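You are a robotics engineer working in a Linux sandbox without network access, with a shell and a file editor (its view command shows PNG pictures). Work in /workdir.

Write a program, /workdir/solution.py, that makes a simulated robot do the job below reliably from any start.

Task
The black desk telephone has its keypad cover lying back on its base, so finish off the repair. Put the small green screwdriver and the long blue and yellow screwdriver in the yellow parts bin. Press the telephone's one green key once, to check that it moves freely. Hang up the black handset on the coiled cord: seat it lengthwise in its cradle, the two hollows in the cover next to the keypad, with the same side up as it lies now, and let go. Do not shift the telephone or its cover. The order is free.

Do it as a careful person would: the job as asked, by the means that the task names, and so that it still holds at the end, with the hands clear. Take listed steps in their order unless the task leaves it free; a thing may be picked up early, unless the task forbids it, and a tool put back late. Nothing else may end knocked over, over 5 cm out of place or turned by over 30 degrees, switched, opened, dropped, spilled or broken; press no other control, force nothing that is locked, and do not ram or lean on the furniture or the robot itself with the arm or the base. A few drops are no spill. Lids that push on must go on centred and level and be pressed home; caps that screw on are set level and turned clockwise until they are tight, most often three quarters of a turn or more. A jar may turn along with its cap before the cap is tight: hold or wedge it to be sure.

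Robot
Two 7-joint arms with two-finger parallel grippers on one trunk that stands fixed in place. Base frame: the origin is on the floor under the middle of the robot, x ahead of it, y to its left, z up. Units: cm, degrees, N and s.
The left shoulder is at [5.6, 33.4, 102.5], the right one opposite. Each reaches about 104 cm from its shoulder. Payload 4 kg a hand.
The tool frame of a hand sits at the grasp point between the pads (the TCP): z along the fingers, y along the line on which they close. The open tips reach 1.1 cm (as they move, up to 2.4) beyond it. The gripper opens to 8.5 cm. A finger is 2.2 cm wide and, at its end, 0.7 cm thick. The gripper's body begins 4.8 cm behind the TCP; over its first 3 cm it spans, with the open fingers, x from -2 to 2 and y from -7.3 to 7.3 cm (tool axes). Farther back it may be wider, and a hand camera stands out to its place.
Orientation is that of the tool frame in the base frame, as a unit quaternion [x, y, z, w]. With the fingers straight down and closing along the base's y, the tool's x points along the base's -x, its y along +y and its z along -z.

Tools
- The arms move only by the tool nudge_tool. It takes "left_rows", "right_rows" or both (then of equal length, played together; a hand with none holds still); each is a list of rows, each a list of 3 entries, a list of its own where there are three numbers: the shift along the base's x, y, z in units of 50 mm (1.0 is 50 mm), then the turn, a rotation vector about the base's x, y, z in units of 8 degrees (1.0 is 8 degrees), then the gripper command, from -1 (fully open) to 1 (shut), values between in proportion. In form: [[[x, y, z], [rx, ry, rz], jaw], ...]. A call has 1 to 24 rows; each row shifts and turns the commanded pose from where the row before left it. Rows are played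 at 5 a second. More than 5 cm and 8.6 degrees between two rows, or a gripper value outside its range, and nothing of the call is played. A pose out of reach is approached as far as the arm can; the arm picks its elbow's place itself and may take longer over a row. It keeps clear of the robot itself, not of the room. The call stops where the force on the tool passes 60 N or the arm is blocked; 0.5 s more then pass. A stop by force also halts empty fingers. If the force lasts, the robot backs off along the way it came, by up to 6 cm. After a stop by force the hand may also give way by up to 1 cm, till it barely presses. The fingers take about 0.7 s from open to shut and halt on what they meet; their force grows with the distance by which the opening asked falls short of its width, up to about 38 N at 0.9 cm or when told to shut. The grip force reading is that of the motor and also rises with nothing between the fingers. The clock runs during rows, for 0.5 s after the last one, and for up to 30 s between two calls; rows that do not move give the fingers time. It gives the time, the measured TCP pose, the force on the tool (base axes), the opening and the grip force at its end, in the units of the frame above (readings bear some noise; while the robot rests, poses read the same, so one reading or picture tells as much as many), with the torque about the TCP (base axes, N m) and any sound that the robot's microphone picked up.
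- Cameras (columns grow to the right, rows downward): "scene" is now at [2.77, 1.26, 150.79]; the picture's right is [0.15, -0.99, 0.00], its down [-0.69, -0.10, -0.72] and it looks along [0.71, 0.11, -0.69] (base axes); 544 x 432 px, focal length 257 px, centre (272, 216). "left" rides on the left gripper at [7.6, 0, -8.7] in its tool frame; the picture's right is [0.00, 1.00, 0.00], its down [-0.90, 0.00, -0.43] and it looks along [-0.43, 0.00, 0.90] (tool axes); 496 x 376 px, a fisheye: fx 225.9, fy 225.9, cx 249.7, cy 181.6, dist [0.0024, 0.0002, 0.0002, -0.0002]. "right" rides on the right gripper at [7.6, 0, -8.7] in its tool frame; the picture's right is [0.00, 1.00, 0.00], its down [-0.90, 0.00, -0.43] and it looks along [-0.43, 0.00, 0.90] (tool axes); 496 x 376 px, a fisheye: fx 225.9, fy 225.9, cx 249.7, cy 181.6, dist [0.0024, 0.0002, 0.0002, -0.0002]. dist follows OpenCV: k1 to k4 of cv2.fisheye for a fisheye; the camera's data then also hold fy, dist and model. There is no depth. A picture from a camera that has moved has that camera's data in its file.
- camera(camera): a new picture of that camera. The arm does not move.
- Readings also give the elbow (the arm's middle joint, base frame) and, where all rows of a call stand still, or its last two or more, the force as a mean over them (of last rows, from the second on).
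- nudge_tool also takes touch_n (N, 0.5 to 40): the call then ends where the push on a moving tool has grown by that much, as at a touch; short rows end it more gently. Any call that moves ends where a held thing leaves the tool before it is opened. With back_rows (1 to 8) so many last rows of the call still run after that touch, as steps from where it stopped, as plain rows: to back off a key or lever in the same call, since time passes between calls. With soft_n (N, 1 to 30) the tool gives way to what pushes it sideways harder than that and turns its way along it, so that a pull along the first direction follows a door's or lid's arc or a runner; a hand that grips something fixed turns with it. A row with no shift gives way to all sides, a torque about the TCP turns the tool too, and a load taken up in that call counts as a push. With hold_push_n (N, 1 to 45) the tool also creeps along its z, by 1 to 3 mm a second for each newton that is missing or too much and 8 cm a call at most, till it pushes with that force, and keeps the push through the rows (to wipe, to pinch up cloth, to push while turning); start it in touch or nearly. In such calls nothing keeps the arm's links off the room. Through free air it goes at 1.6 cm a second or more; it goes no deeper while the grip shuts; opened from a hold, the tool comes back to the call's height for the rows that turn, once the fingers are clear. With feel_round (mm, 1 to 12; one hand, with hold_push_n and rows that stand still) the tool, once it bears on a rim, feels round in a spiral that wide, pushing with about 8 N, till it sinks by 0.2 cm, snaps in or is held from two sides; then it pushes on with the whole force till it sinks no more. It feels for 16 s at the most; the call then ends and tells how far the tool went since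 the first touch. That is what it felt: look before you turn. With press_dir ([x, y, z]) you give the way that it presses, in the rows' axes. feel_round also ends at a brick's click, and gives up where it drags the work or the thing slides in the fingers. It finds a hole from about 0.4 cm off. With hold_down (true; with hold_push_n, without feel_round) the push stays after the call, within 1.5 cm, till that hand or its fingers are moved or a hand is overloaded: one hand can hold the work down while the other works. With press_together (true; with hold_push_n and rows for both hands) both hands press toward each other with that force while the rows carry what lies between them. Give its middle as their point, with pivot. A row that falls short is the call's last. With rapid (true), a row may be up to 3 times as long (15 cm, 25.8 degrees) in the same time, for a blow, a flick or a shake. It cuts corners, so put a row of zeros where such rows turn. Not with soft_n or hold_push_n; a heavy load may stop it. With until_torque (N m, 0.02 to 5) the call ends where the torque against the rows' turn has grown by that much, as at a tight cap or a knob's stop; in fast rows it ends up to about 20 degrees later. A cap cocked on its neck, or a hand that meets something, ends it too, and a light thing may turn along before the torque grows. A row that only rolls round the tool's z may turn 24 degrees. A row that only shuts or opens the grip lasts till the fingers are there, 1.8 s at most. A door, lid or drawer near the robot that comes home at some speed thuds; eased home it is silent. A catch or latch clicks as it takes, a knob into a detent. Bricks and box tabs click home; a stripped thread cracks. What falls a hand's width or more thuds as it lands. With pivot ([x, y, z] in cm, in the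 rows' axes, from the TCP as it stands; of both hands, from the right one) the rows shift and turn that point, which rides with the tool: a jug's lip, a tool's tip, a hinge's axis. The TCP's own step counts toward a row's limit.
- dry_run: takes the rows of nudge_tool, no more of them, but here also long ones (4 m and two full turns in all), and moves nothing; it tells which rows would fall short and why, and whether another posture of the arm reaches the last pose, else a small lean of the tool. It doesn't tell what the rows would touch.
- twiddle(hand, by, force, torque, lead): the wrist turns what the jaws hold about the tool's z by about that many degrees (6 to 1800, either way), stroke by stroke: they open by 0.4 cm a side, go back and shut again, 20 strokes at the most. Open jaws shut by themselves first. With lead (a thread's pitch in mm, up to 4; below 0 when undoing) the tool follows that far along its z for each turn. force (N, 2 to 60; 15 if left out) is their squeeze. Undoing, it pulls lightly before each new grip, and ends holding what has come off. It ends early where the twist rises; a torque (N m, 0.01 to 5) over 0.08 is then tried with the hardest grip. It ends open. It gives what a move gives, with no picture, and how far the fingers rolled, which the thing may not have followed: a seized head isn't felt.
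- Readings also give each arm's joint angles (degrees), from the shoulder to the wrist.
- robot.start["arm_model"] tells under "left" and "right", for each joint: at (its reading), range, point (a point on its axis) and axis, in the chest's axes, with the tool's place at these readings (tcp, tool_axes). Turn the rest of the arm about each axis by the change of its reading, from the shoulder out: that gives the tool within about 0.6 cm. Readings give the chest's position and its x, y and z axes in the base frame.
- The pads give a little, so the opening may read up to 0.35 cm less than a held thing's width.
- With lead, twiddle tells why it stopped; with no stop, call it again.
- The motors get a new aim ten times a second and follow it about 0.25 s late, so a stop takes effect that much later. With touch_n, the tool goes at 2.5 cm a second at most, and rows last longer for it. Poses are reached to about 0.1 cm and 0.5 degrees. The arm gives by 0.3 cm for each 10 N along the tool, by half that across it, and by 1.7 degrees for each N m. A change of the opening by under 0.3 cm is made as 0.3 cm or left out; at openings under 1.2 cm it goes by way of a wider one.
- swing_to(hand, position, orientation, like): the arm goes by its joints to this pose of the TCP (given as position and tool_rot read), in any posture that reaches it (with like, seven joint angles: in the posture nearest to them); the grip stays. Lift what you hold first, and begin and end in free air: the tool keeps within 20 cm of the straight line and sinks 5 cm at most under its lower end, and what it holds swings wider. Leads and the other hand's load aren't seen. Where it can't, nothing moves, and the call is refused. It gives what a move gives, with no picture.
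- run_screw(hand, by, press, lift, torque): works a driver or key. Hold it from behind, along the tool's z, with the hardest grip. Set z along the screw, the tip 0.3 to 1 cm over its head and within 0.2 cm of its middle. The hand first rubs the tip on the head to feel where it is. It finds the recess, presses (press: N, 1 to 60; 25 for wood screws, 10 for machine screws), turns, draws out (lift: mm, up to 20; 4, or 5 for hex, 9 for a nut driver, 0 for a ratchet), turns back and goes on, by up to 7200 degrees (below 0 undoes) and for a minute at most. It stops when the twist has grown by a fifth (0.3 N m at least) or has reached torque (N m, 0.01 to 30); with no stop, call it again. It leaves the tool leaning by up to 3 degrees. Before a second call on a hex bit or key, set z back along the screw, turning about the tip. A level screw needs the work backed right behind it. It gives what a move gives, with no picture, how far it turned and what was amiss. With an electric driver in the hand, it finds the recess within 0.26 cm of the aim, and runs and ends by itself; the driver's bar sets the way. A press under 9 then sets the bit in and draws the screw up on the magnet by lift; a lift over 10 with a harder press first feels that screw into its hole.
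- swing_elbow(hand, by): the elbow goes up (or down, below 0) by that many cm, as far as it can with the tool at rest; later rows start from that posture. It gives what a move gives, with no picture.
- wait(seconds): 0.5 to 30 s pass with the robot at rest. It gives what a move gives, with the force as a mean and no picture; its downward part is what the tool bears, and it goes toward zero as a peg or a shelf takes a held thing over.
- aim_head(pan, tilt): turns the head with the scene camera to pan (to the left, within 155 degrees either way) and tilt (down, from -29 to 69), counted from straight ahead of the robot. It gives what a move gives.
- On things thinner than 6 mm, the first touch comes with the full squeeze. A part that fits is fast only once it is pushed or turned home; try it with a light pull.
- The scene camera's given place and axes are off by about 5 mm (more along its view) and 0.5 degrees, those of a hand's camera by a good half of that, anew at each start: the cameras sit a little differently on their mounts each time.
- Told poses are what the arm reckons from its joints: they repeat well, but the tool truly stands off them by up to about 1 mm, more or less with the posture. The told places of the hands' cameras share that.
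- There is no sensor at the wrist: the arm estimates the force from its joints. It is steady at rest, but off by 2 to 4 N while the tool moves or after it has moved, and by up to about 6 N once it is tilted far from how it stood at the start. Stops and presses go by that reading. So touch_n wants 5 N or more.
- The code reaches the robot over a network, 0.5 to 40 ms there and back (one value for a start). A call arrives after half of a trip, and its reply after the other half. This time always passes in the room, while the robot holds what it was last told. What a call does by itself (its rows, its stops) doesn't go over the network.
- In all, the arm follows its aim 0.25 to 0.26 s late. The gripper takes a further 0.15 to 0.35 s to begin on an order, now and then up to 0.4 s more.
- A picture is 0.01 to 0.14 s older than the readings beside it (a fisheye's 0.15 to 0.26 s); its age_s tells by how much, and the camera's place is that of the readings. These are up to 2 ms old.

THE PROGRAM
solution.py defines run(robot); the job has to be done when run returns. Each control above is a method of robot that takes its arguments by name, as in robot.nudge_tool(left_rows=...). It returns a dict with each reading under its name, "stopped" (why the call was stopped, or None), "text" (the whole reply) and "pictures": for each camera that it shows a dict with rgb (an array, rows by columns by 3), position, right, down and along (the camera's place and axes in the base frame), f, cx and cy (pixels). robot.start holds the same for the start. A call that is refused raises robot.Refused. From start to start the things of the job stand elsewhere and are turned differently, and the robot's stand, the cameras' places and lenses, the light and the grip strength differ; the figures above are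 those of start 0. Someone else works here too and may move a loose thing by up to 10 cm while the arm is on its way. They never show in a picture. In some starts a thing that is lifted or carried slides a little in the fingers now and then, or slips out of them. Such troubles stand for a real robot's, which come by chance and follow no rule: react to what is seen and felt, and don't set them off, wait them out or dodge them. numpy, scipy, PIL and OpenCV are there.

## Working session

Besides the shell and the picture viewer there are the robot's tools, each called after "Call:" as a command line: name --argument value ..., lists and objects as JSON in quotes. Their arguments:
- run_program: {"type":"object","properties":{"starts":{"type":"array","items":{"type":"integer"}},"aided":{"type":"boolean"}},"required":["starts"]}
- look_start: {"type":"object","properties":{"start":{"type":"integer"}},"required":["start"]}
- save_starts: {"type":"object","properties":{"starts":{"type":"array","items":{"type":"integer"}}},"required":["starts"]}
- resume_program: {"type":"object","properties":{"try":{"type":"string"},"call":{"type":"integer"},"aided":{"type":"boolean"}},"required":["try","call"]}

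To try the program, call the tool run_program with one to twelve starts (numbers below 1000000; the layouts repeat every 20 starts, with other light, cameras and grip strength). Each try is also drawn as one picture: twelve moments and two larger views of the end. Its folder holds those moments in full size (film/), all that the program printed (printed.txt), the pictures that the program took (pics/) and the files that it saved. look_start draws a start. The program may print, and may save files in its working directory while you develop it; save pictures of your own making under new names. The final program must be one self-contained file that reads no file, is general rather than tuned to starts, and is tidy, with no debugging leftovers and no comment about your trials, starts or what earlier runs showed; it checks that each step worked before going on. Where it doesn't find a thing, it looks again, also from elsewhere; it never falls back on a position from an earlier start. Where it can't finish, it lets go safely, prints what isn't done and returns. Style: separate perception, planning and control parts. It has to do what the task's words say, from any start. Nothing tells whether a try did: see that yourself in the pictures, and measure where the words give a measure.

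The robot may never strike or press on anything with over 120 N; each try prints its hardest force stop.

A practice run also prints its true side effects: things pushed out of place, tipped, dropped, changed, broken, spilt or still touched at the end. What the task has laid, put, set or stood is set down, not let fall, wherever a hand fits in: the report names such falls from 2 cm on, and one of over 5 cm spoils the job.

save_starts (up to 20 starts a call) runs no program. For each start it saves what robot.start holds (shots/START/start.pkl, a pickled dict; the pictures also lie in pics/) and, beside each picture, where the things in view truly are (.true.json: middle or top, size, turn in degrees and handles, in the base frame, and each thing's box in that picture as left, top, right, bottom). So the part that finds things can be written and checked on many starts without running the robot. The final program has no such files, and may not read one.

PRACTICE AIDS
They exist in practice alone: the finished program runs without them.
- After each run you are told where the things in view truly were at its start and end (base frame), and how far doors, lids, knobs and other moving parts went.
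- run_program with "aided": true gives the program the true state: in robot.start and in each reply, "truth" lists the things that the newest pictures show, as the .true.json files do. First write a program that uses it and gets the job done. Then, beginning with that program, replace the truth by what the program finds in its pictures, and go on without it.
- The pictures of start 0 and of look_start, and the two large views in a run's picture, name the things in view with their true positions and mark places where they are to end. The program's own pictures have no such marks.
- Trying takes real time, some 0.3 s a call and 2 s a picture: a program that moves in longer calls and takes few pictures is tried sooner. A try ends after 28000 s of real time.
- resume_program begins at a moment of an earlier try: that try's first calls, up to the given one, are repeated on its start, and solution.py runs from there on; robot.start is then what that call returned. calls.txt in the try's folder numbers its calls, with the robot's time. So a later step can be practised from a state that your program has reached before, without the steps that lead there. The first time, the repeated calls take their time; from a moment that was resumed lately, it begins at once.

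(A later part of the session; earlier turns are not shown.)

```bash
cd /workdir && ls && wc -l src/* dev/* && cat src/a_geometry.py src/b_shapes.py
```

```text
dev
pics
runs
shots
solution.py
src
start0
view
   101 src/a_geometry.py
   201 src/b_shapes.py
   513 src/c_perception.py
   372 src/d_planning.py
   162 src/e_control.py
   396 src/f_job.py
     4 dev/build.sh
    22 dev/colstat.py
     8 dev/ed.py
    14 dev/exp1.py
    21 dev/exp2.py
    13 dev/exp3.py
    31 dev/exp4.py
    15 dev/exp5.py
    55 dev/geo.py
    16 dev/h1.py
    28 dev/h2.py
    27 dev/h3.py
    23 dev/h4.py
    10 dev/h5.py
    23 dev/h6.py
    16 dev/h7.py
    11 dev/h8.py
   106 dev/hooks.py
    21 dev/k1.py
    30 dev/k2.py
     9 dev/k3.py
    38 dev/k4.py
    29 dev/kin.py
    14 dev/layouts.py
    36 dev/lib.py
     4 dev/log.sh
    17 dev/m1.py
    22 dev/m2.py
    26 dev/m3.py
    22 dev/m4.py
    27 dev/m5.py
    35 dev/m6.py
    12 dev/mont.py
    27 dev/motion.py
     1 dev/mount2L.npy
     2 dev/mounts2.npz
    14 dev/p2.py
    73 dev/phys1.py
    34 dev/plantest.py
    29 dev/plantest2.py
    20 dev/slides.py
    10 dev/summ.py
    17 dev/t1.py
    31 dev/t2.py
    12 dev/t3.py
    10 dev/t4.py
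    24 dev/t5.py
    21 dev/t6.py
    11 dev/t7.py
    17 dev/t8.py
    15 dev/t9.py
  2898 total
"""Finish the telephone repair: press the green key, stow both screwdrivers, hang up the handset.

The parts, in order: geometry, shapes, perception, planning, control and the job itself.
Lengths are in cm, angles in degrees, and a pose is a 4 x 4 matrix in the robot's base frame.
"""
import contextlib
import copy
import itertools
from dataclasses import dataclass
from functools import lru_cache

import cv2
import numpy as np
from numpy.linalg import inv, norm
from scipy import ndimage
from scipy.optimize import least_squares
from scipy.spatial import Delaunay
from scipy.spatial.transform import Rotation

# ======================================================================================
# Geometry
# ======================================================================================


def shift(x=0.0, y=0.0, z=0.0):
    """The pose of a translation; arrays give a stack of poses."""
    offset = np.stack(np.broadcast_arrays(x, y, z), -1)
    pose = np.tile(np.eye(4), offset.shape[:-1] + (1, 1))
    pose[..., :3, 3] = offset
    return pose


def turn(axis, degrees):
    """The pose of a rotation about "x", "y" or "z"; an array gives a stack of poses."""
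    i, j = {"x": (1, 2), "y": (2, 0), "z": (0, 1)}[axis]
    angle = np.radians(degrees)
    pose = np.tile(np.eye(4), np.shape(angle) + (1, 1))
    pose[..., i, i] = pose[..., j, j] = np.cos(angle)
    pose[..., j, i], pose[..., i, j] = np.sin(angle), -np.sin(angle)
    return pose


def rigid(position, rotation):
    pose = shift(*position)
    pose[:3, :3] = rotation.as_matrix()
    return pose


def twist(values):
    """The pose of three shifts and a rotation vector."""
    return rigid(values[:3], Rotation.from_rotvec(values[3:], degrees=True))


def origin(pose):
    return pose[..., :3, 3]


def rotation_of(pose):
    return Rotation.from_matrix(pose[..., :3, :3])


def heading(pose):
    return np.degrees(np.arctan2(pose[..., 1, 0], pose[..., 0, 0]))


def mapped(pose, points):
    """Rows of points, taken from the frame of each pose to the frame around it."""
    return np.asarray(points, float) @ np.swapaxes(pose[..., :3, :3], -1, -2) + pose[..., None, :3, 3]


def apart(a, b):
    """The distance and the angle between two poses."""
    return norm(origin(a) - origin(b)), np.degrees(rotation_of(inv(a) @ b).magnitude())


def within(a, b, distance, angle):
    return bool(np.less(apart(a, b), (distance, angle)).all())


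def wrapped(degrees):
    return (degrees + 180.0) % 360.0 - 180.0


def combinations(*choices):
    """Every combination of the choices, as one flat array for each."""
    return [grid.ravel() for grid in np.meshgrid(*choices, indexing="ij")]


def along_line(corners, step=1.0):
    """Points at most a step apart on the line through the corners."""
    corners = np.asarray(corners, float)
    pieces = [np.linspace(a, b, int(norm(b - a) / step) + 1, endpoint=False)
              for a, b in zip(corners, corners[1:])]
    return np.vstack(pieces + [corners[-1:]])


def tool_pose(position, yaw, lean=0.0, roll=0.0):
    """Fingers down, the camera's side toward yaw, the tips swung toward that side by lean."""
    return shift(*position) @ turn("z", yaw) @ turn("x", roll) @ turn("y", -lean) @ turn("x", 180.0)


# ======================================================================================
# Shapes: what the hand and the things look like, each in its own frame
# ======================================================================================

TABLE = 75.0
WIDE_OPEN = 8.5
CAMERA_MOUNT = shift(7.6, 0.0, -8.7) @ turn("y", -25.5) @ turn("z", 90.0)


def finger_reach(opening):
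    """How far the tips stand beyond the TCP."""
    return np.sqrt(5.75 ** 2 - (opening / 2 - 0.57) ** 2) - 3.3


def finger_outline(opening):
    """Corners (half thickness, y, z) along a finger's outside, from its pad to the palm."""
    pad, tip = opening / 2, finger_reach(opening)
    swing = np.radians(40.06) - np.arcsin((pad - 0.57) / 5.75)
    knuckle_y = 3.81 + 3.15 * np.cos(swing) + 0.41 * np.sin(swing)
    knuckle_z = -8.35 + 3.15 * np.sin(swing) - 0.41 * np.cos(swing)
    return np.array([(1.1, pad, tip), (1.1, pad + 0.75, tip), (1.1, pad + 0.8, tip - 2.6),
                     (1.5, pad + 3.15, tip - 4.7), (1.5, knuckle_y, knuckle_z + 0.4),
                     (1.5, knuckle_y, knuckle_z - 0.5), (1.5, 3.75, -9.3)])


def mirrored(points, sides=(1, -1)):
    return np.vstack([np.asarray(points) * (x, y, 1) for y in sides for x in (1, -1)])


@lru_cache(maxsize=None)
def hand_points(opening):
    """Points on the edges of the fingers, palm, wrist and cameras."""
    ring = np.radians(np.arange(0, 91, 30))
    rings = [np.c_[radius * np.cos(ring), radius * np.sin(ring), np.full(len(ring), z)]
             for radius, z in ((3.75, -9.5), (3.75, -12.0), (4.7, -14.0), (4.7, -17.0), (4.7, -21.0))]
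    boxes = [(6.6, 1.5, -9.6), (9.2, 1.5, -8.3), (10.2, 1.5, -10.4), (5.0, 1.5, -10.5),
             (-5.4, 2.0, -8.1), (-5.4, 2.0, -12.2), (-2.8, 2.0, -8.1), (7.5, 4.5, -14.0), (7.5, 4.5, -17.0)]
    return np.vstack([mirrored(along_line(finger_outline(opening), 1.2)), mirrored(np.vstack(rings)),
                      boxes, np.multiply(boxes, (1, -1, 1))])


def hand_pieces(opening):
    """The corners of convex pieces that cover what a hand's camera sees of its own hand."""
    outline = finger_outline(opening)
    _, pad, tip = outline[0]
    finger = (np.vstack([outline[:3], (1.1, pad, tip - 3.9)]),
              np.vstack([outline[2:], (1.95, pad + 0.1, tip - 4.1), (1.95, 0.7, -8.3)]))
    palm = mirrored([(2.0, 3.0, -5.7), (3.75, 3.75, -9.3)])
    return [mirrored(piece, (side,)) for piece in finger for side in (1, -1)] + [palm]


def corners_of(box):
    """The corners of a box, which is given by its lowest and its highest one."""
    return np.array(list(itertools.product(*np.transpose(box))))


def pieces_of(solid, pose):
    return [mapped(pose, corners_of(box)) for box in solid.boxes]


def middle_of(solid, pose):
    return origin(pose @ solid.middle)


@dataclass(eq=False)
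class Shape:
    """A loose thing as a union of balls (x, y, z, radius), long in x.

    grips gives the places on that axis where it may be taken, the best first, and its width there.
    """
    name: str
    colour: str
    body: np.ndarray
    width: float
    grips: dict
    rest_height: float
    droop: float

    @property
    def middle(self):
        return shift(self.body[:, 0].mean())

    @property
    def parts(self):
        return [self.body]

    @property
    def boxes(self):
        return [((part[:, :3] - part[:, 3:]).min(0), (part[:, :3] + part[:, 3:]).max(0)) for part in self.parts]

    @property
    def edges(self):
        """Points on the long edges of the boxes around it."""
        return np.vstack([along_line(ends, 2.0) for box in self.boxes for ends in zip(*np.split(corners_of(box), 2))])

    def lying(self, x, y, yaw, floor=TABLE):
        return shift(x, y, floor + self.rest_height) @ turn("z", yaw) @ turn("y", self.droop)

    def gaps(self, pose, eye, rays):
        """By how much each ray from the eye misses what has the thing's colour; negative where it hits."""
        centres = mapped(pose, self.body[:, :3]) - eye
        return (np.sqrt(np.maximum((centres ** 2).sum(1) - (rays @ centres.T) ** 2, 0)) - self.body[:, 3]).min(1)


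@dataclass(eq=False)
class Screwdriver(Shape):
    """The body is the handle, whose cap and inlays have the trim colour; x runs toward the tip."""
    trim: str
    cap_edge: float
    shaft: np.ndarray

    @property
    def parts(self):
        return [self.body, self.shaft]

    @property
    def rod(self):
        """A few of its balls, from end to end."""
        return np.vstack([self.body[::4], self.shaft[::-5]])

    def gaps(self, pose, eye, rays):
        start, ways = mapped(inv(pose), [eye])[0], rays @ pose[:3, :3]
        across = norm(ways[:, 1:], axis=1)
        nearest = -(ways[:, 1:] @ start[1:]) / across
        depth = np.sqrt(np.maximum(self.body[0, 3] ** 2 + nearest ** 2 - start[1:] @ start[1:], 0))
        into_cap = (self.cap_edge - start[0]) * across - (nearest - depth) * ways[:, 0]
        return np.maximum(super().gaps(pose, eye, rays), into_cap)


def turned_profile(*profile):
    """Balls that fill a round part, from pairs (x, radius)."""
    x, radius = along_line(profile, 0.35).T
    return np.c_[x, 0 * x, 0 * x, radius]


def rounded_bar(radius, *sections):
    """Balls that fill a bar with rounded edges, from sections (x, half width, top, bottom)."""
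    return np.array([(x, y, z, radius) for x, half, top, bottom in along_line(sections, 0.8)
                     for y in np.linspace(radius - half, half - radius, 5)
                     for z in np.linspace(top - radius, bottom + radius, 1 + int(top - bottom > 2.2 * radius))])


BLUE = Screwdriver("blue screwdriver", "blue",
                   turned_profile((-9.6, 1.38), (-8.0, 1.34), (-5.5, 1.18), (-3.6, 0.96), (-2.54, 1.12)),
                   width=2.7, grips={-5.7: 2.7, -3.6: 2.3, -6.5: 2.75, -7.3: 2.8, 0.8: 0.6, 2.5: 0.6, 5.0: 0.6},
                   rest_height=0.9, droop=3.0, trim="yellow", cap_edge=-9.95,
                   shaft=turned_profile((-1.4, 0.3), (10.7, 0.3)))
GREEN = Screwdriver("green screwdriver", "green",
                    turned_profile((-5.25, 0.77), (-0.4, 0.77), (0.7, 0.5), (1.36, 0.53)),
                    width=1.55, grips=dict.fromkeys((-2.2, -1.2, -3.2, -4.2), 1.55), rest_height=0.63, droop=3.0,
                    trim="dark", cap_edge=-5.2, shaft=turned_profile((1.8, 0.15), (5.8, 0.15)))

# The handset's frame is in the middle of its bar; x runs toward the earpiece.
HANDSET = Shape("handset", "dark",
                rounded_bar(0.95, (-8.67, 2.03, -0.45, -2.57), (-7.45, 2.22, -0.05, -3.0), (-5.3, 2.24, 0.1, -2.8),
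                            (-3.55, 2.13, 0.55, -1.35), (0.0, 2.1, 1.0, -0.9), (3.15, 2.18, 0.72, -1.4),
                            (5.0, 2.32, 0.36, -3.0), (7.75, 2.42, -0.23, -3.0), (8.62, 2.14, -0.42, -2.56)),
                width=4.4, grips={0.0: 4.4}, rest_height=3.0, droop=0.0)


class Bin:
    """The bin's frame is on the table under its middle; y runs from its low front to its back."""
    name, colour, middle = "parts bin", "yellow", np.eye(4)
    HEIGHT, FRONT_HEIGHT, FLOOR = 12.5, 6.5, 0.3
    INNER_X, INNER_Y, LEDGE_Y = 6.95, 11.1, 10.2
    body = mirrored([(7.15, 11.3, 0.0), (7.5, 11.65, HEIGHT)])
    boxes = [((-7.5, -11.75, 0.0), (7.5, 11.75, HEIGHT))]
    # The walls as a hand inside meets them: the sides, the back with its ledge, the front and its two posts.
    walls = [((-30.0, -12.0, 0.0), (-7.1, 30.0, HEIGHT)), ((7.1, -12.0, 0.0), (30.0, 30.0, HEIGHT)),
             ((-30.0, LEDGE_Y, 0.0), (30.0, 30.0, HEIGHT)), ((-30.0, -30.0, 0.0), (30.0, -INNER_Y, FRONT_HEIGHT)),
             ((-30.0, -30.0, 0.0), (-5.0, -INNER_Y, HEIGHT)), ((5.0, -30.0, 0.0), (30.0, -INNER_Y, HEIGHT))]

    def encloses(self, point):
        return abs(point[0]) < self.INNER_X + 0.2 and abs(point[1]) < self.INNER_Y + 0.2

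    def gaps(self, pose, eye, rays):
        corners = mapped(pose, self.body) - eye
        normals = np.array([np.cross(a, b) for a, b in itertools.permutations(corners, 2)])
        normals /= norm(normals, axis=1, keepdims=True)
        outward = normals[(normals @ corners.T < 1e-6).all(1)]
        return (rays @ outward.T).max(1) * norm(corners, axis=1).mean()


class Phone:
    """The telephone's frame is on the table under its cover's middle; y runs from the keys to the display."""
    name, middle = "telephone", np.eye(4)
    KEY_PLANE = shift(z=3.97) @ turn("x", 5.0)
    KEY_TRAVEL = 0.3
    # Each key's x, y, width and length in that plane; the green one comes first.
    KEYS = np.array([(6.31, -6.6, 1.93, 1.06)]
                    + [(x, y, 1.75, 1.27) for x in (-0.66, 1.57, 3.8) for y in (-6.7, -4.87, -3.03, -1.19)]
                    + [(6.31, y, 1.5, 0.82) for y in (-4.92, -3.59, -2.27, -0.94)])
    GREEN_KEY = KEY_PLANE @ shift(*KEYS[0, :2])
    KEYPAD = KEY_PLANE @ shift(3.0, -3.8)
    # The pose of the handset in the cradle's two hollows.
    CRADLE = shift(-5.3, -1.15, 2.8) @ turn("x", 5.0) @ turn("z", 90.0) @ shift(z=HANDSET.rest_height)
    boxes = [((-8.75, -8.9, 0.0), (8.75, 9.1, 3.7)), ((-8.2, -0.8, 0.0), (8.2, 8.8, 4.5)),
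             ((-8.8, -7.0, 0.0), (9.0, 11.4, 3.4))]


BIN, PHONE = Bin(), Phone()
```

```bash
cd /workdir && cat src/c_perception.py
```

```text
# ======================================================================================
# Perception: from pictures to the poses of things
# ======================================================================================

WORK_AREA = (62.0, 8.0, 60.0)  # x, y and radius of what the arms can reach on the table

# How far a thing may shift along and turn about each of its axes in a fit.
ON_TABLE = (3.0, 3.0, 0.0, 0.0, 0.0, 20.0)
UNTURNED = (3.0, 3.0, 0.0, 0.0, 0.0, 0.0)
IN_FINGERS = (1.5, 0.15, 0.0, 0.0, 0.0, 2.0)


def morphed(mask, operation, radius):
    disc = cv2.getStructuringElement(cv2.MORPH_ELLIPSE, (2 * radius + 1, 2 * radius + 1))
    return cv2.morphologyEx(mask.astype(np.uint8), operation, disc) > 0


def convex_patches(mask):
    """Each patch of a mask, filled out to its convex hull."""
    filled = np.zeros(mask.shape, np.uint8)
    for contour in cv2.findContours(mask.astype(np.uint8), cv2.RETR_EXTERNAL, cv2.CHAIN_APPROX_SIMPLE)[0]:
        cv2.fillConvexPoly(filled, cv2.convexHull(contour), 1)
    return filled > 0


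def plane_grid(frame, half, cell):
    """A square of points in a frame's xy plane; rows follow y and columns x."""
    steps = np.arange(-round(half / cell), round(half / cell) + 1) * cell
    x, y = np.meshgrid(steps, steps)
    return origin(frame) + x[..., None] * frame[:3, 0] + y[..., None] * frame[:3, 1]


class View:
    """A picture with its camera; blocked marks the pixels that are not to be used."""

    def __init__(self, picture, mount_error=np.eye(4)):
        axes = np.transpose([picture[name] for name in ("right", "down", "along")])
        self.told = rigid(picture["position"], Rotation.from_matrix(axes))
        self.pose = self.told @ mount_error
        self.eye = origin(self.pose)
        self.focal = np.array([picture["f"], picture.get("fy", picture["f"])])
        self.centre = np.array([picture["cx"], picture["cy"]])
        self.fisheye = np.r_[1.0, picture["dist"]] if picture.get("model") == "fisheye" else None
        rgb = cv2.GaussianBlur(np.asarray(picture["rgb"], np.float32), (0, 0), 0.6)
        self.rgb = rgb / self.white(rgb)
        self.pixels = np.stack(np.indices(rgb.shape[:2])[::-1], -1)
        self.blocked = np.zeros(rgb.shape[:2], bool)
        self.area = WORK_AREA
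        if self.fisheye is not None:
            self.blocked = norm(self.pixels - self.centre, axis=-1) > rgb.shape[1] / 2 - 8
            self.area = (*(self.eye + 15.0 * self.pose[:3, 2])[:2], 32.0)

    @staticmethod
    def white(rgb):
        """The colour of the white table, as the mean of the brighter among the nearly grey pixels."""
        level = rgb.max(-1)
        grey = (rgb.min(-1) > 0.78 * level) & (level > 90)
        if grey.mean() < 0.02:
            return np.percentile(level, 98)
        low, high = np.percentile(level[grey], (50, 85))
        return rgb[grey & (level >= low) & (level <= high)].mean(0)

    def project(self, points, pose=None):
        pose = self.pose if pose is None else pose
        local = (points - origin(pose)) @ pose[:3, :3]
        if self.fisheye is None:
            return self.centre + self.focal * local[..., :2] / np.maximum(local[..., 2:], 1e-3)
        radius = norm(local[..., :2], axis=-1, keepdims=True) + 1e-9
        angle = np.arctan2(radius, local[..., 2:])
        return self.centre + self.focal * local[..., :2] * angle * np.polyval(self.fisheye[::-1], angle ** 2) / radius

    def rays(self, pixels):
        flat = (pixels - self.centre) / self.focal
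        radius = norm(flat, axis=-1, keepdims=True) + 1e-9
        angle = np.arctan(radius) if self.fisheye is None else radius / np.polyval(self.fisheye[::-1], radius ** 2)
        return np.concatenate([flat / radius * np.sin(angle), np.cos(angle)], -1) @ self.pose[:3, :3].T

    def pixel_size(self, solid, pose):
        return norm(middle_of(solid, pose) - self.eye) / self.focal[0]

    def sample(self, image, points):
        """The image's values where a row or a grid of points shows; 0 beyond its border."""
        pixels = np.float32(self.project(points)).reshape(-1, points.shape[-2], 2)
        return cv2.remap(np.float32(image), pixels, None, cv2.INTER_LINEAR).reshape(points.shape[:-1])

    def shown(self, points):
        return self.sample(~self.blocked, points) > 0.99

    def shows(self, solid, pose, share=1.0):
        return self.shown(mapped(pose, solid.body[:, :3])).mean() >= share

    def covered(self, pieces):
        """The pixels behind convex pieces, each given by its corners."""
        mask = np.zeros(self.blocked.shape, np.uint8)
        for corners in pieces:
            edges = np.vstack([np.linspace(a, b, 7) for a, b in itertools.combinations(corners, 2)])
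            edges = edges[(edges - self.eye) @ self.pose[:3, 2] > 0]
            if len(edges):
                cv2.fillConvexPoly(mask, cv2.convexHull(np.int32(self.project(edges).clip(-1e4, 1e4))), 1)
        return morphed(mask, cv2.MORPH_DILATE, 4)

    def without(self, pieces):
        view = copy.copy(self)
        view.blocked = self.blocked | self.covered(pieces)
        return view

    def mask(self, colour):
        red, green, blue = np.moveaxis(self.rgb, -1, 0)
        level, spread = self.rgb.mean(-1), np.ptp(self.rgb, axis=-1)
        if colour == "yellow":
            mask = (green - blue > np.maximum(0.22 * red, 1.3 * (red - green)) + 0.015) & (green < 1.08 * red)
        elif colour == "blue":
            mask = blue - np.maximum(red, green) > np.maximum(np.maximum(0.2 * blue, 0.06), 1.6 * (green - red))
        elif colour == "green":
            mask = green - np.maximum(red, blue) > np.maximum(0.17 * green, 0.045)
        elif colour == "white":
            surroundings = ndimage.grey_closing(level, 7)
            mask = (level > np.maximum(0.4, 0.85 * surroundings)) & (spread < 0.28 * level)
        else:
            mask = (level < 0.4) & (spread < 0.15)
        return mask & ~self.blocked


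def matches(view, image, template, cell, height, area, yaws, count):
    """The places (x, y, yaw, score) where an image, seen from above, is most like a template."""
    flat = view.sample(image, plane_grid(shift(*area[:2], height), area[2], cell))
    middle, found = len(flat) // 2, []
    floor_of_contrast = np.float32(np.indices(flat.shape).sum(0) % 2 * 0.1)
    for yaw in yaws:
        turned = cv2.warpAffine(flat, cv2.getRotationMatrix2D((middle, middle), float(yaw), 1.0), flat.shape)
        scores = cv2.matchTemplate(turned + floor_of_contrast, template, cv2.TM_CCOEFF_NORMED)
        for _ in range(count):
            _, score, _, corner = cv2.minMaxLoc(scores)
            cv2.circle(scores, corner, min(template.shape), -1.0, -1)
            local = (np.add(corner, np.array(template.shape[::-1]) // 2) - middle) * cell
            found.append((*(area[:2] + turn("z", yaw)[:2, :2] @ local), yaw, score))
    kept = []
    for place in sorted(found, key=lambda place: -place[3]):
        if len(kept) < count and all(np.hypot(place[0] - x, place[1] - y) > 4 for x, y, *_ in kept):
            kept.append(place)
    return kept


# ---- loose things and the bin: by their outlines ----


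def silhouette(view, solid, pose):
    """The pixels of the solid's colour, with the marks on it filled in and thin lines left out."""
    mask, pixel = view.mask(solid.colour), view.pixel_size(solid, pose)
    if solid is HANDSET:
        return morphed(morphed(mask, cv2.MORPH_OPEN, int(0.6 / pixel) + 1), cv2.MORPH_CLOSE, 2)
    if isinstance(solid, Screwdriver):
        mask |= convex_patches(morphed(mask, cv2.MORPH_CLOSE, 2)) & view.mask(solid.trim)
    return ndimage.binary_fill_holes(morphed(mask, cv2.MORPH_CLOSE, int(0.4 / pixel) + 1))


def close_by(view, solid, pose, pixels, margin):
    """Which pixels look at most a margin past the ball around the solid."""
    points = mapped(pose, solid.body[:, :3])
    middle = points.mean(0)
    return norm(np.cross(view.rays(pixels), middle - view.eye), axis=-1) < norm(points - middle, axis=1).max() + margin


def edge_rays(view, solid, pose, margin):
    """The rays just inside, just outside and right on the edge of a solid's colour, near the solid."""
    mask = silhouette(view, solid, pose)
    usable = ~morphed(view.blocked, cv2.MORPH_DILATE, 2)
    inner, outer = [], []
    for step in ((0, 1), (0, -1), (1, 0), (-1, 0)):
        edge = view.pixels[mask & usable & ~ndimage.shift(mask, step, order=0, mode="nearest")]
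        inner.append(edge)
        outer.append(edge - step[::-1])
    inner, outer = np.vstack(inner), np.vstack(outer)
    near = np.flatnonzero(close_by(view, solid, pose, inner, margin))
    inner, outer = (pixels[near[::len(near) // 800 + 1]] for pixels in (inner, outer))
    return view.rays(inner), view.rays(outer), view.rays((inner + outer) / 2)


def fit_outline(view, solid, pose, freedom, reach=1.5):
    """Moves a solid till its outline lies on the edge of its colour, which is looked for within reach."""
    inner, outer, between = edge_rays(view, solid, pose, 2.0 + 2 * reach)
    free, pixel = np.flatnonzero(freedom), view.pixel_size(solid, pose)

    def posed(values):
        motion = np.zeros(6)
        motion[free] = values[:-1] * np.take(freedom, free)
        return pose @ solid.middle @ twist(motion) @ inv(solid.middle)

    # The last value is by how much the colour spreads beyond the true outline.
    values = np.zeros(len(free) + 1)
    for band in np.geomspace(reach, max(0.2, 2 * pixel), 4):
        inside, outside = (solid.gaps(posed(values), view.eye, rays) for rays in (inner, outer))
        rays = between[(np.abs(inside) < band) & (outside > inside)]
        if len(rays) < 12:
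            break

        def errors(values, rays=rays, scale=band / 3):
            gaps = (solid.gaps(posed(values), view.eye, rays) - 0.3 * pixel * values[-1]) / scale
            return np.r_[np.sign(gaps) * np.sqrt(np.log1p(gaps ** 2)), values]

        values = least_squares(errors, values, diff_step=1e-3, max_nfev=15, xtol=1e-3).x
    return posed(values)


def agreement(view, solid, pose, least_shown=0.3):
    """How well a solid fills a patch of its colour and no more, from 0 to 1; 0 if too little of it shows."""
    stride = 1 if view.fisheye is None else 2
    pixels = view.pixels[::stride, ::stride].reshape(-1, 2)
    column, row = pixels[close_by(view, solid, pose, pixels, 2.5)].T
    gaps, pixel = solid.gaps(pose, view.eye, view.rays(np.c_[column, row])), view.pixel_size(solid, pose)
    shown, coloured = ~view.blocked[row, column], silhouette(view, solid, pose)[row, column]
    inside, around = gaps < -0.5 * pixel, shown & (gaps > 0.1 + pixel) & (gaps < 0.6 + 2 * pixel)
    in_frame = view.sample(np.ones(view.blocked.shape), mapped(pose, solid.body[:, :3])).mean()
    if (inside & shown).sum() < 12 or in_frame * shown[inside].mean() < least_shown:
        return 0.0
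    return max(coloured[inside & shown].mean() - coloured[around].sum() / max(around.sum(), 1), 0.0)


def ground_around(view, shape, pose):
    """The share of a thing's surroundings that has the colour of the table or the bin."""
    beside = shape.width / 2 + np.array((0.8, 1.4, 2.0))
    points = mapped(pose, np.stack(combinations(shape.body[::4, 0], np.r_[beside, -beside], -shape.rest_height), -1))
    return view.sample(view.mask("white") | view.mask("yellow"), points).sum() / (view.shown(points).sum() + 1)


def end_evidence(view, shape, pose):
    """How much speaks for a thing lying this way round: a screwdriver's cap, the handset's cord."""
    if shape is HANDSET:
        level = view.rgb.mean(-1)
        thin_lines = (1 - level / (ndimage.grey_closing(level, 5) + 0.01)) * ~silhouette(view, shape, pose)
        radius, angle = np.meshgrid(np.arange(1.2, 3.1, 0.2), np.radians(np.arange(110, 251, 4)))
        arcs = mapped(pose, np.stack([radius * np.cos(angle) - 9.3, radius * np.sin(angle), 0 * radius - 2.0], -1))
        return min(4 * np.median(view.sample(thin_lines * ~view.blocked, arcs).max(0)), 1.0)
    x, y = np.meshgrid(shape.cap_edge - np.arange(0.3, 1.2, 0.2), np.linspace(-0.3, 0.3, 5))
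    cap = mapped(pose, np.stack([x, y, 0 * x + 0.7 * shape.body[0, 3]], -1))
    return view.sample(view.mask(shape.trim), cap).mean(0).max()


def unevenness(view, shape, pose):
    """How much the edge of a thing's colour strays from its outline."""
    gaps = shape.gaps(pose, view.eye, edge_rays(view, shape, pose, 2.0)[2])
    gaps = np.r_[gaps[np.abs(gaps) < 0.5], 0.0]
    return np.abs(gaps - np.median(gaps)).mean()


def refit_lying(view, shape, pose):
    """A lying thing's pose, fitted from a guess, and how well it agrees with the picture."""
    pose = fit_outline(view, shape, pose, ON_TABLE if view.shows(shape, pose, 0.75) else UNTURNED)
    pose = shape.lying(*origin(pose)[:2], heading(pose))
    return pose, agreement(view, shape, pose)


def likely_places(view, shape):
    """Rough poses, either way round, at which a picture shows something of a thing's colour and size."""
    cell = shape.width / 9
    grid = plane_grid(shape.middle, np.ptp(shape.body[:, 0]) / 2 + shape.width / 2 + 1.0, cell)
    grid = grid[np.abs(grid[:, 0, 1]) < shape.width / 2 + 1.0]
    template = np.float32((norm(grid[..., None, :2] - shape.body[:, :2], axis=-1) < shape.body[:, 3]).any(-1))
    centre = shape.lying(*view.area[:2], 0.0)
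    image = view.mask("dark") if shape is HANDSET else silhouette(view, shape, centre)
    places = matches(view, image, template, cell, origin(centre)[2], view.area, range(0, 180, 10), 3)
    places = [(shape.lying(x, y, yaw) @ inv(shape.middle), likeness) for x, y, yaw, likeness in places]
    return [(pose, likeness) for pose, likeness in places if likeness > 0.5 and view.shows(shape, pose, 0.75)]


def detect_lying(view, shape, earlier=None):
    """The pose of a lying thing, or None; in doubt it is where and as it was earlier."""
    found = []
    for guess, likeness in likely_places(view, shape) + [(earlier, 0.85)] * (earlier is not None):
        pose, fit = refit_lying(view, shape, guess)
        expected = earlier is not None and norm(middle_of(shape, pose) - middle_of(shape, earlier)) < 12.0
        convincing = fit + likeness > 1.35 if expected else fit + likeness > 1.5 and view.shows(shape, pose)
        if convincing and ground_around(view, shape, pose) > 0.35:
            found.append((fit + 0.2 * likeness, pose))
    if not found:
        return None
    _, pose = max(found, key=lambda pair: pair[0])
    about_turn = shape.middle @ turn("z", 180.0) @ inv(shape.middle)
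    ways = [refit_lying(view, shape, guess)[0] for guess in (pose, pose @ about_turn)]
    outline_weight = 30.0 * view.shows(shape, pose)
    return max(ways, key=lambda way: end_evidence(view, shape, way) - outline_weight * unevenness(view, shape, way)
               + 0.3 * (earlier is not None and apart(way, earlier)[1] < 45))


def fit_held(view, shape, pose, grip):
    """The pose of a thing that may have slid or pivoted about its grip, and how well that agrees with the picture.

    One camera tells a pivoting only roughly, so it has to explain the picture much better.
    """
    found = []
    for slide, pitch in itertools.product((0.0, 2.5, -2.5), (0, 15, -15, 30, -30, 50, -50)):
        fitted = fit_outline(view, shape, pose @ shift(grip) @ turn("y", pitch) @ shift(slide - grip), IN_FINGERS)
        doubt = 0.02 * abs(slide) + 0.03 * np.sqrt(abs(pitch))
        found.append((fitted, agreement(view, shape, fitted) - doubt))
        if found[0][1] > 0.8:
            break
    return max(found, key=lambda pair: pair[1])


def detect_bin(view, earlier=None):
    """The pose of the bin, or None; its front is the end with the label and the gap above it."""
    if earlier is not None:
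        pose = fit_outline(view, BIN, earlier, ON_TABLE)
        unmoved = within(pose, earlier, 0.7, 3.0)
        if agreement(view, BIN, pose, 0.6 if unmoved else 0.3) > 0.8:
            return pose
        if unmoved and agreement(view, BIN, pose, 0.1) > 0.8:
            return earlier
    yellow = view.mask("yellow")
    labels, count = ndimage.label(morphed(yellow, cv2.MORPH_OPEN, 2))
    found = []
    for label in 1 + np.argsort(-np.bincount(labels.ravel(), minlength=count + 1)[1:])[:3]:
        ray = view.rays(view.pixels[labels == label].mean(0))
        x, y, _ = view.eye + ray * (TABLE + BIN.HEIGHT / 2 - view.eye[2]) / min(ray[2], -0.05)
        seen_area = (labels == label).sum() * view.pixel_size(BIN, shift(x, y, TABLE)) ** 2
        if seen_area > 100 and np.hypot(x - view.area[0], y - view.area[1]) < view.area[2]:
            poses = [fit_outline(view, BIN, shift(x, y, TABLE) @ turn("z", yaw), ON_TABLE, 4.0)
                     for yaw in range(0, 180, 30)]
            found += [(agreement(view, BIN, pose), pose) for pose in poses]
    score, pose = max(found, key=lambda pair: pair[0], default=(0.0, None))
    if score < 0.7:
        return None
    ways = (pose, pose @ turn("z", 180.0))
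    if earlier is not None:
        return min(ways, key=lambda way: apart(way, earlier)[1])
    front = np.stack(combinations(np.arange(-5, 5.1, 0.5), -11.6, np.arange(2, 11.6, 0.5)), -1)
    return max(ways, key=lambda way: view.sample(~yellow & ~view.blocked, mapped(way, front)).mean())


def showing_in_bin(view, shape, bin_pose):
    """Where a screwdriver's handle shows over the bin's floor, or None."""
    cell = 0.2
    grid = plane_grid(shift(z=BIN.FLOOR + shape.rest_height), BIN.INNER_Y, cell)
    points = mapped(bin_pose, grid[np.abs(grid[..., 0]) < BIN.INNER_X])
    points = points[view.sample(view.mask(shape.colour), points) > 0.5]
    return points.mean(0) if len(points) * cell ** 2 > shape.width else None


# ---- the telephone: by its keys ----


def keypad_template(cell):
    """The brightness of the telephone's cover, seen from above."""
    x, y, _ = np.moveaxis(plane_grid(np.eye(4), round(8.4 / cell) * cell, cell / 3), -1, 0)
    picture = np.full(x.shape, 0.2, np.float32)
    patches = [(3.1, 1.85, 9.2, 3.3, 0.7), (3.1, 6.0, 9.2, 5.0, 0.4), (3.1, 5.6, 7.4, 3.0, 0.85),
               (-5.1, -3.0, 1.6, 1.0, 0.9)] + [(*key, 0.85) for key in PHONE.KEYS]
    for middle_x, middle_y, width, length, level in patches:
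        picture[(np.abs(x - middle_x) < width / 2) & (np.abs(y - middle_y) < length / 2)] = level
    return cv2.blur(picture, (3, 3))[::3, ::3].copy()


def detect_phone(view):
    """The rough pose of the telephone, or None; from close by, its keys must show one by one."""
    level = np.where(view.blocked, 0.3, np.minimum(view.rgb.max(-1), 1.0))
    height = TABLE + origin(PHONE.KEYPAD)[2]
    x, y, yaw, _ = matches(view, level, keypad_template(0.4), 0.4, height, view.area, range(0, 360, 8), 1)[0]
    x, y, yaw, score = matches(view, level, keypad_template(0.2), 0.2, height, (x, y, 11.0), yaw + np.arange(-8, 9), 1)[0]
    pose = shift(x, y, TABLE) @ turn("z", yaw)
    return pose if score > 0.5 and (view.fisheye is None or key_pixels(view, pose)) else None


def key_pixels(view, phone):
    """The pixel of each key's middle, by its number, for the keys that show whole; empty if they are few."""
    cell = 0.04
    grid = plane_grid(phone @ PHONE.KEYPAD, 5.6, cell)
    level, hidden = view.sample(view.rgb.max(-1), grid), ~view.shown(grid)
    low, high = np.percentile(level, (15, 92))
    bright = morphed(level > low + 0.42 * (high - low), cv2.MORPH_CLOSE, 2)
    labels, count = ndimage.label(morphed(ndimage.binary_fill_holes(bright), cv2.MORPH_OPEN, 2))
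    found = {}
    for label in range(1, count + 1):
        key = convex_patches(labels == label)
        middle = grid[key].mean(0)
        offsets = norm(PHONE.KEYS[:, :2] - mapped(inv(phone @ PHONE.KEY_PLANE), [middle])[0, :2], axis=1)
        number = np.argmin(offsets)
        share = key.sum() * cell ** 2 / PHONE.KEYS[number, 2:].prod()
        if offsets[number] < 0.6 and 0.7 < share < 1.3 and not hidden[morphed(key, cv2.MORPH_DILATE, 3)].any():
            found[number] = view.project(middle)
    return found if len(found) >= 8 else {}


def fit_keypad(sightings, phone):
    """The telephone's pose, and how each hand's camera sits off its told place, from (side, view, key pixels)."""
    sides = sorted({side for side, *_ in sightings})
    keys = mapped(PHONE.KEY_PLANE, PHONE.KEYS[:, :3] * (1, 1, 0))

    def unpack(values):
        mount_errors = {side: twist(row * (0.2, 0.2, 0.35, 0.3, 0.3, 0.3))
                        for side, row in zip(sides, values[3:].reshape(-1, 6))}
        return phone @ shift(*values[:2]) @ turn("z", 5 * values[2]), mount_errors

    def errors(values):
        pose, mount_errors = unpack(values)
        offsets = [view.project(mapped(pose, keys[list(pixels)]), view.told @ mount_errors[side]) - list(pixels.values())
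                   for side, view, pixels in sightings]
        return np.r_[np.concatenate(offsets).ravel() / 0.7, values]

    return unpack(least_squares(errors, np.zeros(3 + 6 * len(sides)), loss="soft_l1").x)


def shows_hung_up(view, phone):
    """Whether the handset's mouth end stands out over the telephone's front, as it does from the cradle."""
    end = np.stack(combinations(np.arange(-8.8, -7.5, 0.2), np.arange(-1.2, 1.3, 0.2), -0.3), -1)
    cradle = phone @ PHONE.CRADLE
    return view.sample(view.mask("dark"), mapped(cradle, end)).mean() > 0.8 and bool(key_pixels(view, phone))


# ---- everything together ----


class Clutter:
    """A map of where the table is bare, each cell from the picture that shows it best."""
    CELL, HEIGHT = 0.25, 5.5

    def __init__(self):
        self.grid = plane_grid(shift(*WORK_AREA[:2], TABLE), WORK_AREA[2], self.CELL)
        self.blur = np.full(self.grid.shape[:2], 60.0)
        self.bare, self.taken = np.zeros((2, *self.blur.shape), bool)
        self.rooms, self.heights = np.zeros((2, *self.blur.shape))

    def add(self, view, known_pieces):
        """Takes in a picture; the table counts as bare under the known loose things."""
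        blur = ((self.grid - view.eye) ** 2).sum(-1) / (view.eye[2] - TABLE)
        better = (blur < 1.3 * self.blur) & view.shown(self.grid)
        bare = view.sample(view.mask("white") | view.covered(known_pieces), self.grid) > 0.5
        self.blur[better] = np.minimum(self.blur, blur)[better]
        self.bare[better], self.taken[better] = bare[better], ~bare[better]
        self.rooms = ndimage.distance_transform_edt(self.bare) * self.CELL
        self.heights = np.minimum(2.0 * ndimage.distance_transform_edt(self.taken) * self.CELL, self.HEIGHT)

    def cells(self, points):
        index = np.rint((points[..., :2] - self.grid[0, 0, :2]) / self.CELL).astype(int).clip(0, len(self.grid) - 1)
        return index[..., 1], index[..., 0]

    def room(self, points):
        """How far the table is bare around each point."""
        return self.rooms[self.cells(points)]

    def top(self, points):
        """How high something may stand at each point, judged by how wide it is."""
        return TABLE + self.heights[self.cells(points)]


class Scene:
    """What is known of the bench: the poses of the things on it and the clutter between them."""

    def __init__(self):
        self.poses, self.sightings, self.footprints = {}, [], []
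        self.clutter = Clutter()

    def pieces(self, *solids):
        return [piece for solid in solids if solid in self.poses for piece in pieces_of(solid, self.poses[solid])]

    def over_table(self, points):
        """Which points lie between places where things were seen, and so surely within the table's edges."""
        return Delaunay(np.vstack(self.footprints)[:, :2]).find_simplex(points[..., :2]) >= 0

    def over_bin(self, point):
        return BIN in self.poses and BIN.encloses(mapped(inv(self.poses[BIN]), [point])[0])

    def in_bin(self, shape):
        return shape in self.poses and self.over_bin(middle_of(shape, self.poses[shape]))

    def lay(self, shape, pose):
        """Notes that a thing lies below a pose, on the table or on the bin's floor."""
        floor = TABLE + BIN.FLOOR * self.over_bin(middle_of(shape, pose))
        self.poses[shape] = shape.lying(*origin(pose)[:2], heading(pose), floor)

    def locate(self, view, solid):
        """Looks for a thing in a picture and keeps its pose; returns whether it shows."""
        if isinstance(solid, Shape):
            view = view.without(self.pieces(PHONE)) if solid is HANDSET else view
            if (pose := detect_lying(view, solid, self.poses.get(solid))) is not None:
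                self.lay(solid, pose)
        elif (pose := detect_bin(view, self.poses.get(BIN)) if solid is BIN else detect_phone(view)) is not None:
            self.poses[solid] = pose
        if pose is not None:
            self.footprints += self.pieces(solid)
        return pose is not None

    def take_in(self, view, *left_out):
        """Updates the clutter and the things in a picture, unless they are known to be elsewhere."""
        for solid in (BIN, HANDSET, BLUE, GREEN):
            in_view = solid is BIN or solid not in self.poses or view.shows(solid, self.poses[solid])
            if in_view and solid not in left_out:
                self.locate(view, solid)
        self.clutter.add(view.without(self.pieces(PHONE, BIN)), self.pieces(BLUE, GREEN, HANDSET))

    def measure_keypad(self, side, view):
        """Refines the telephone's pose by a hand's picture; returns the cameras' mount errors, or None."""
        phone = self.poses[PHONE]
        pixels = key_pixels(view, phone) if self.sightings else {}
        if not pixels:
            phone = detect_phone(view)
            if phone is None:
                return None
            pixels = key_pixels(view, phone)
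            if apart(phone, self.poses[PHONE])[0] > 1.5:
                self.sightings.clear()
        self.sightings.append((side, view, pixels))
        self.poses[PHONE], mount_errors = fit_keypad(self.sightings, phone)
        return mount_errors

    def look_into_bin(self, view):
        """Returns the screwdrivers that show in the bin, and notes them there."""
        inside = {shape: showing_in_bin(view, shape, self.poses[BIN]) for shape in (BLUE, GREEN)}
        for shape, handle in inside.items():
            if handle is not None and not self.in_bin(shape):
                self.lay(shape, shift(*handle) @ turn("z", heading(self.poses[BIN]) + 90.0) @ inv(shape.middle))
        return {shape for shape, handle in inside.items() if handle is not None}
```

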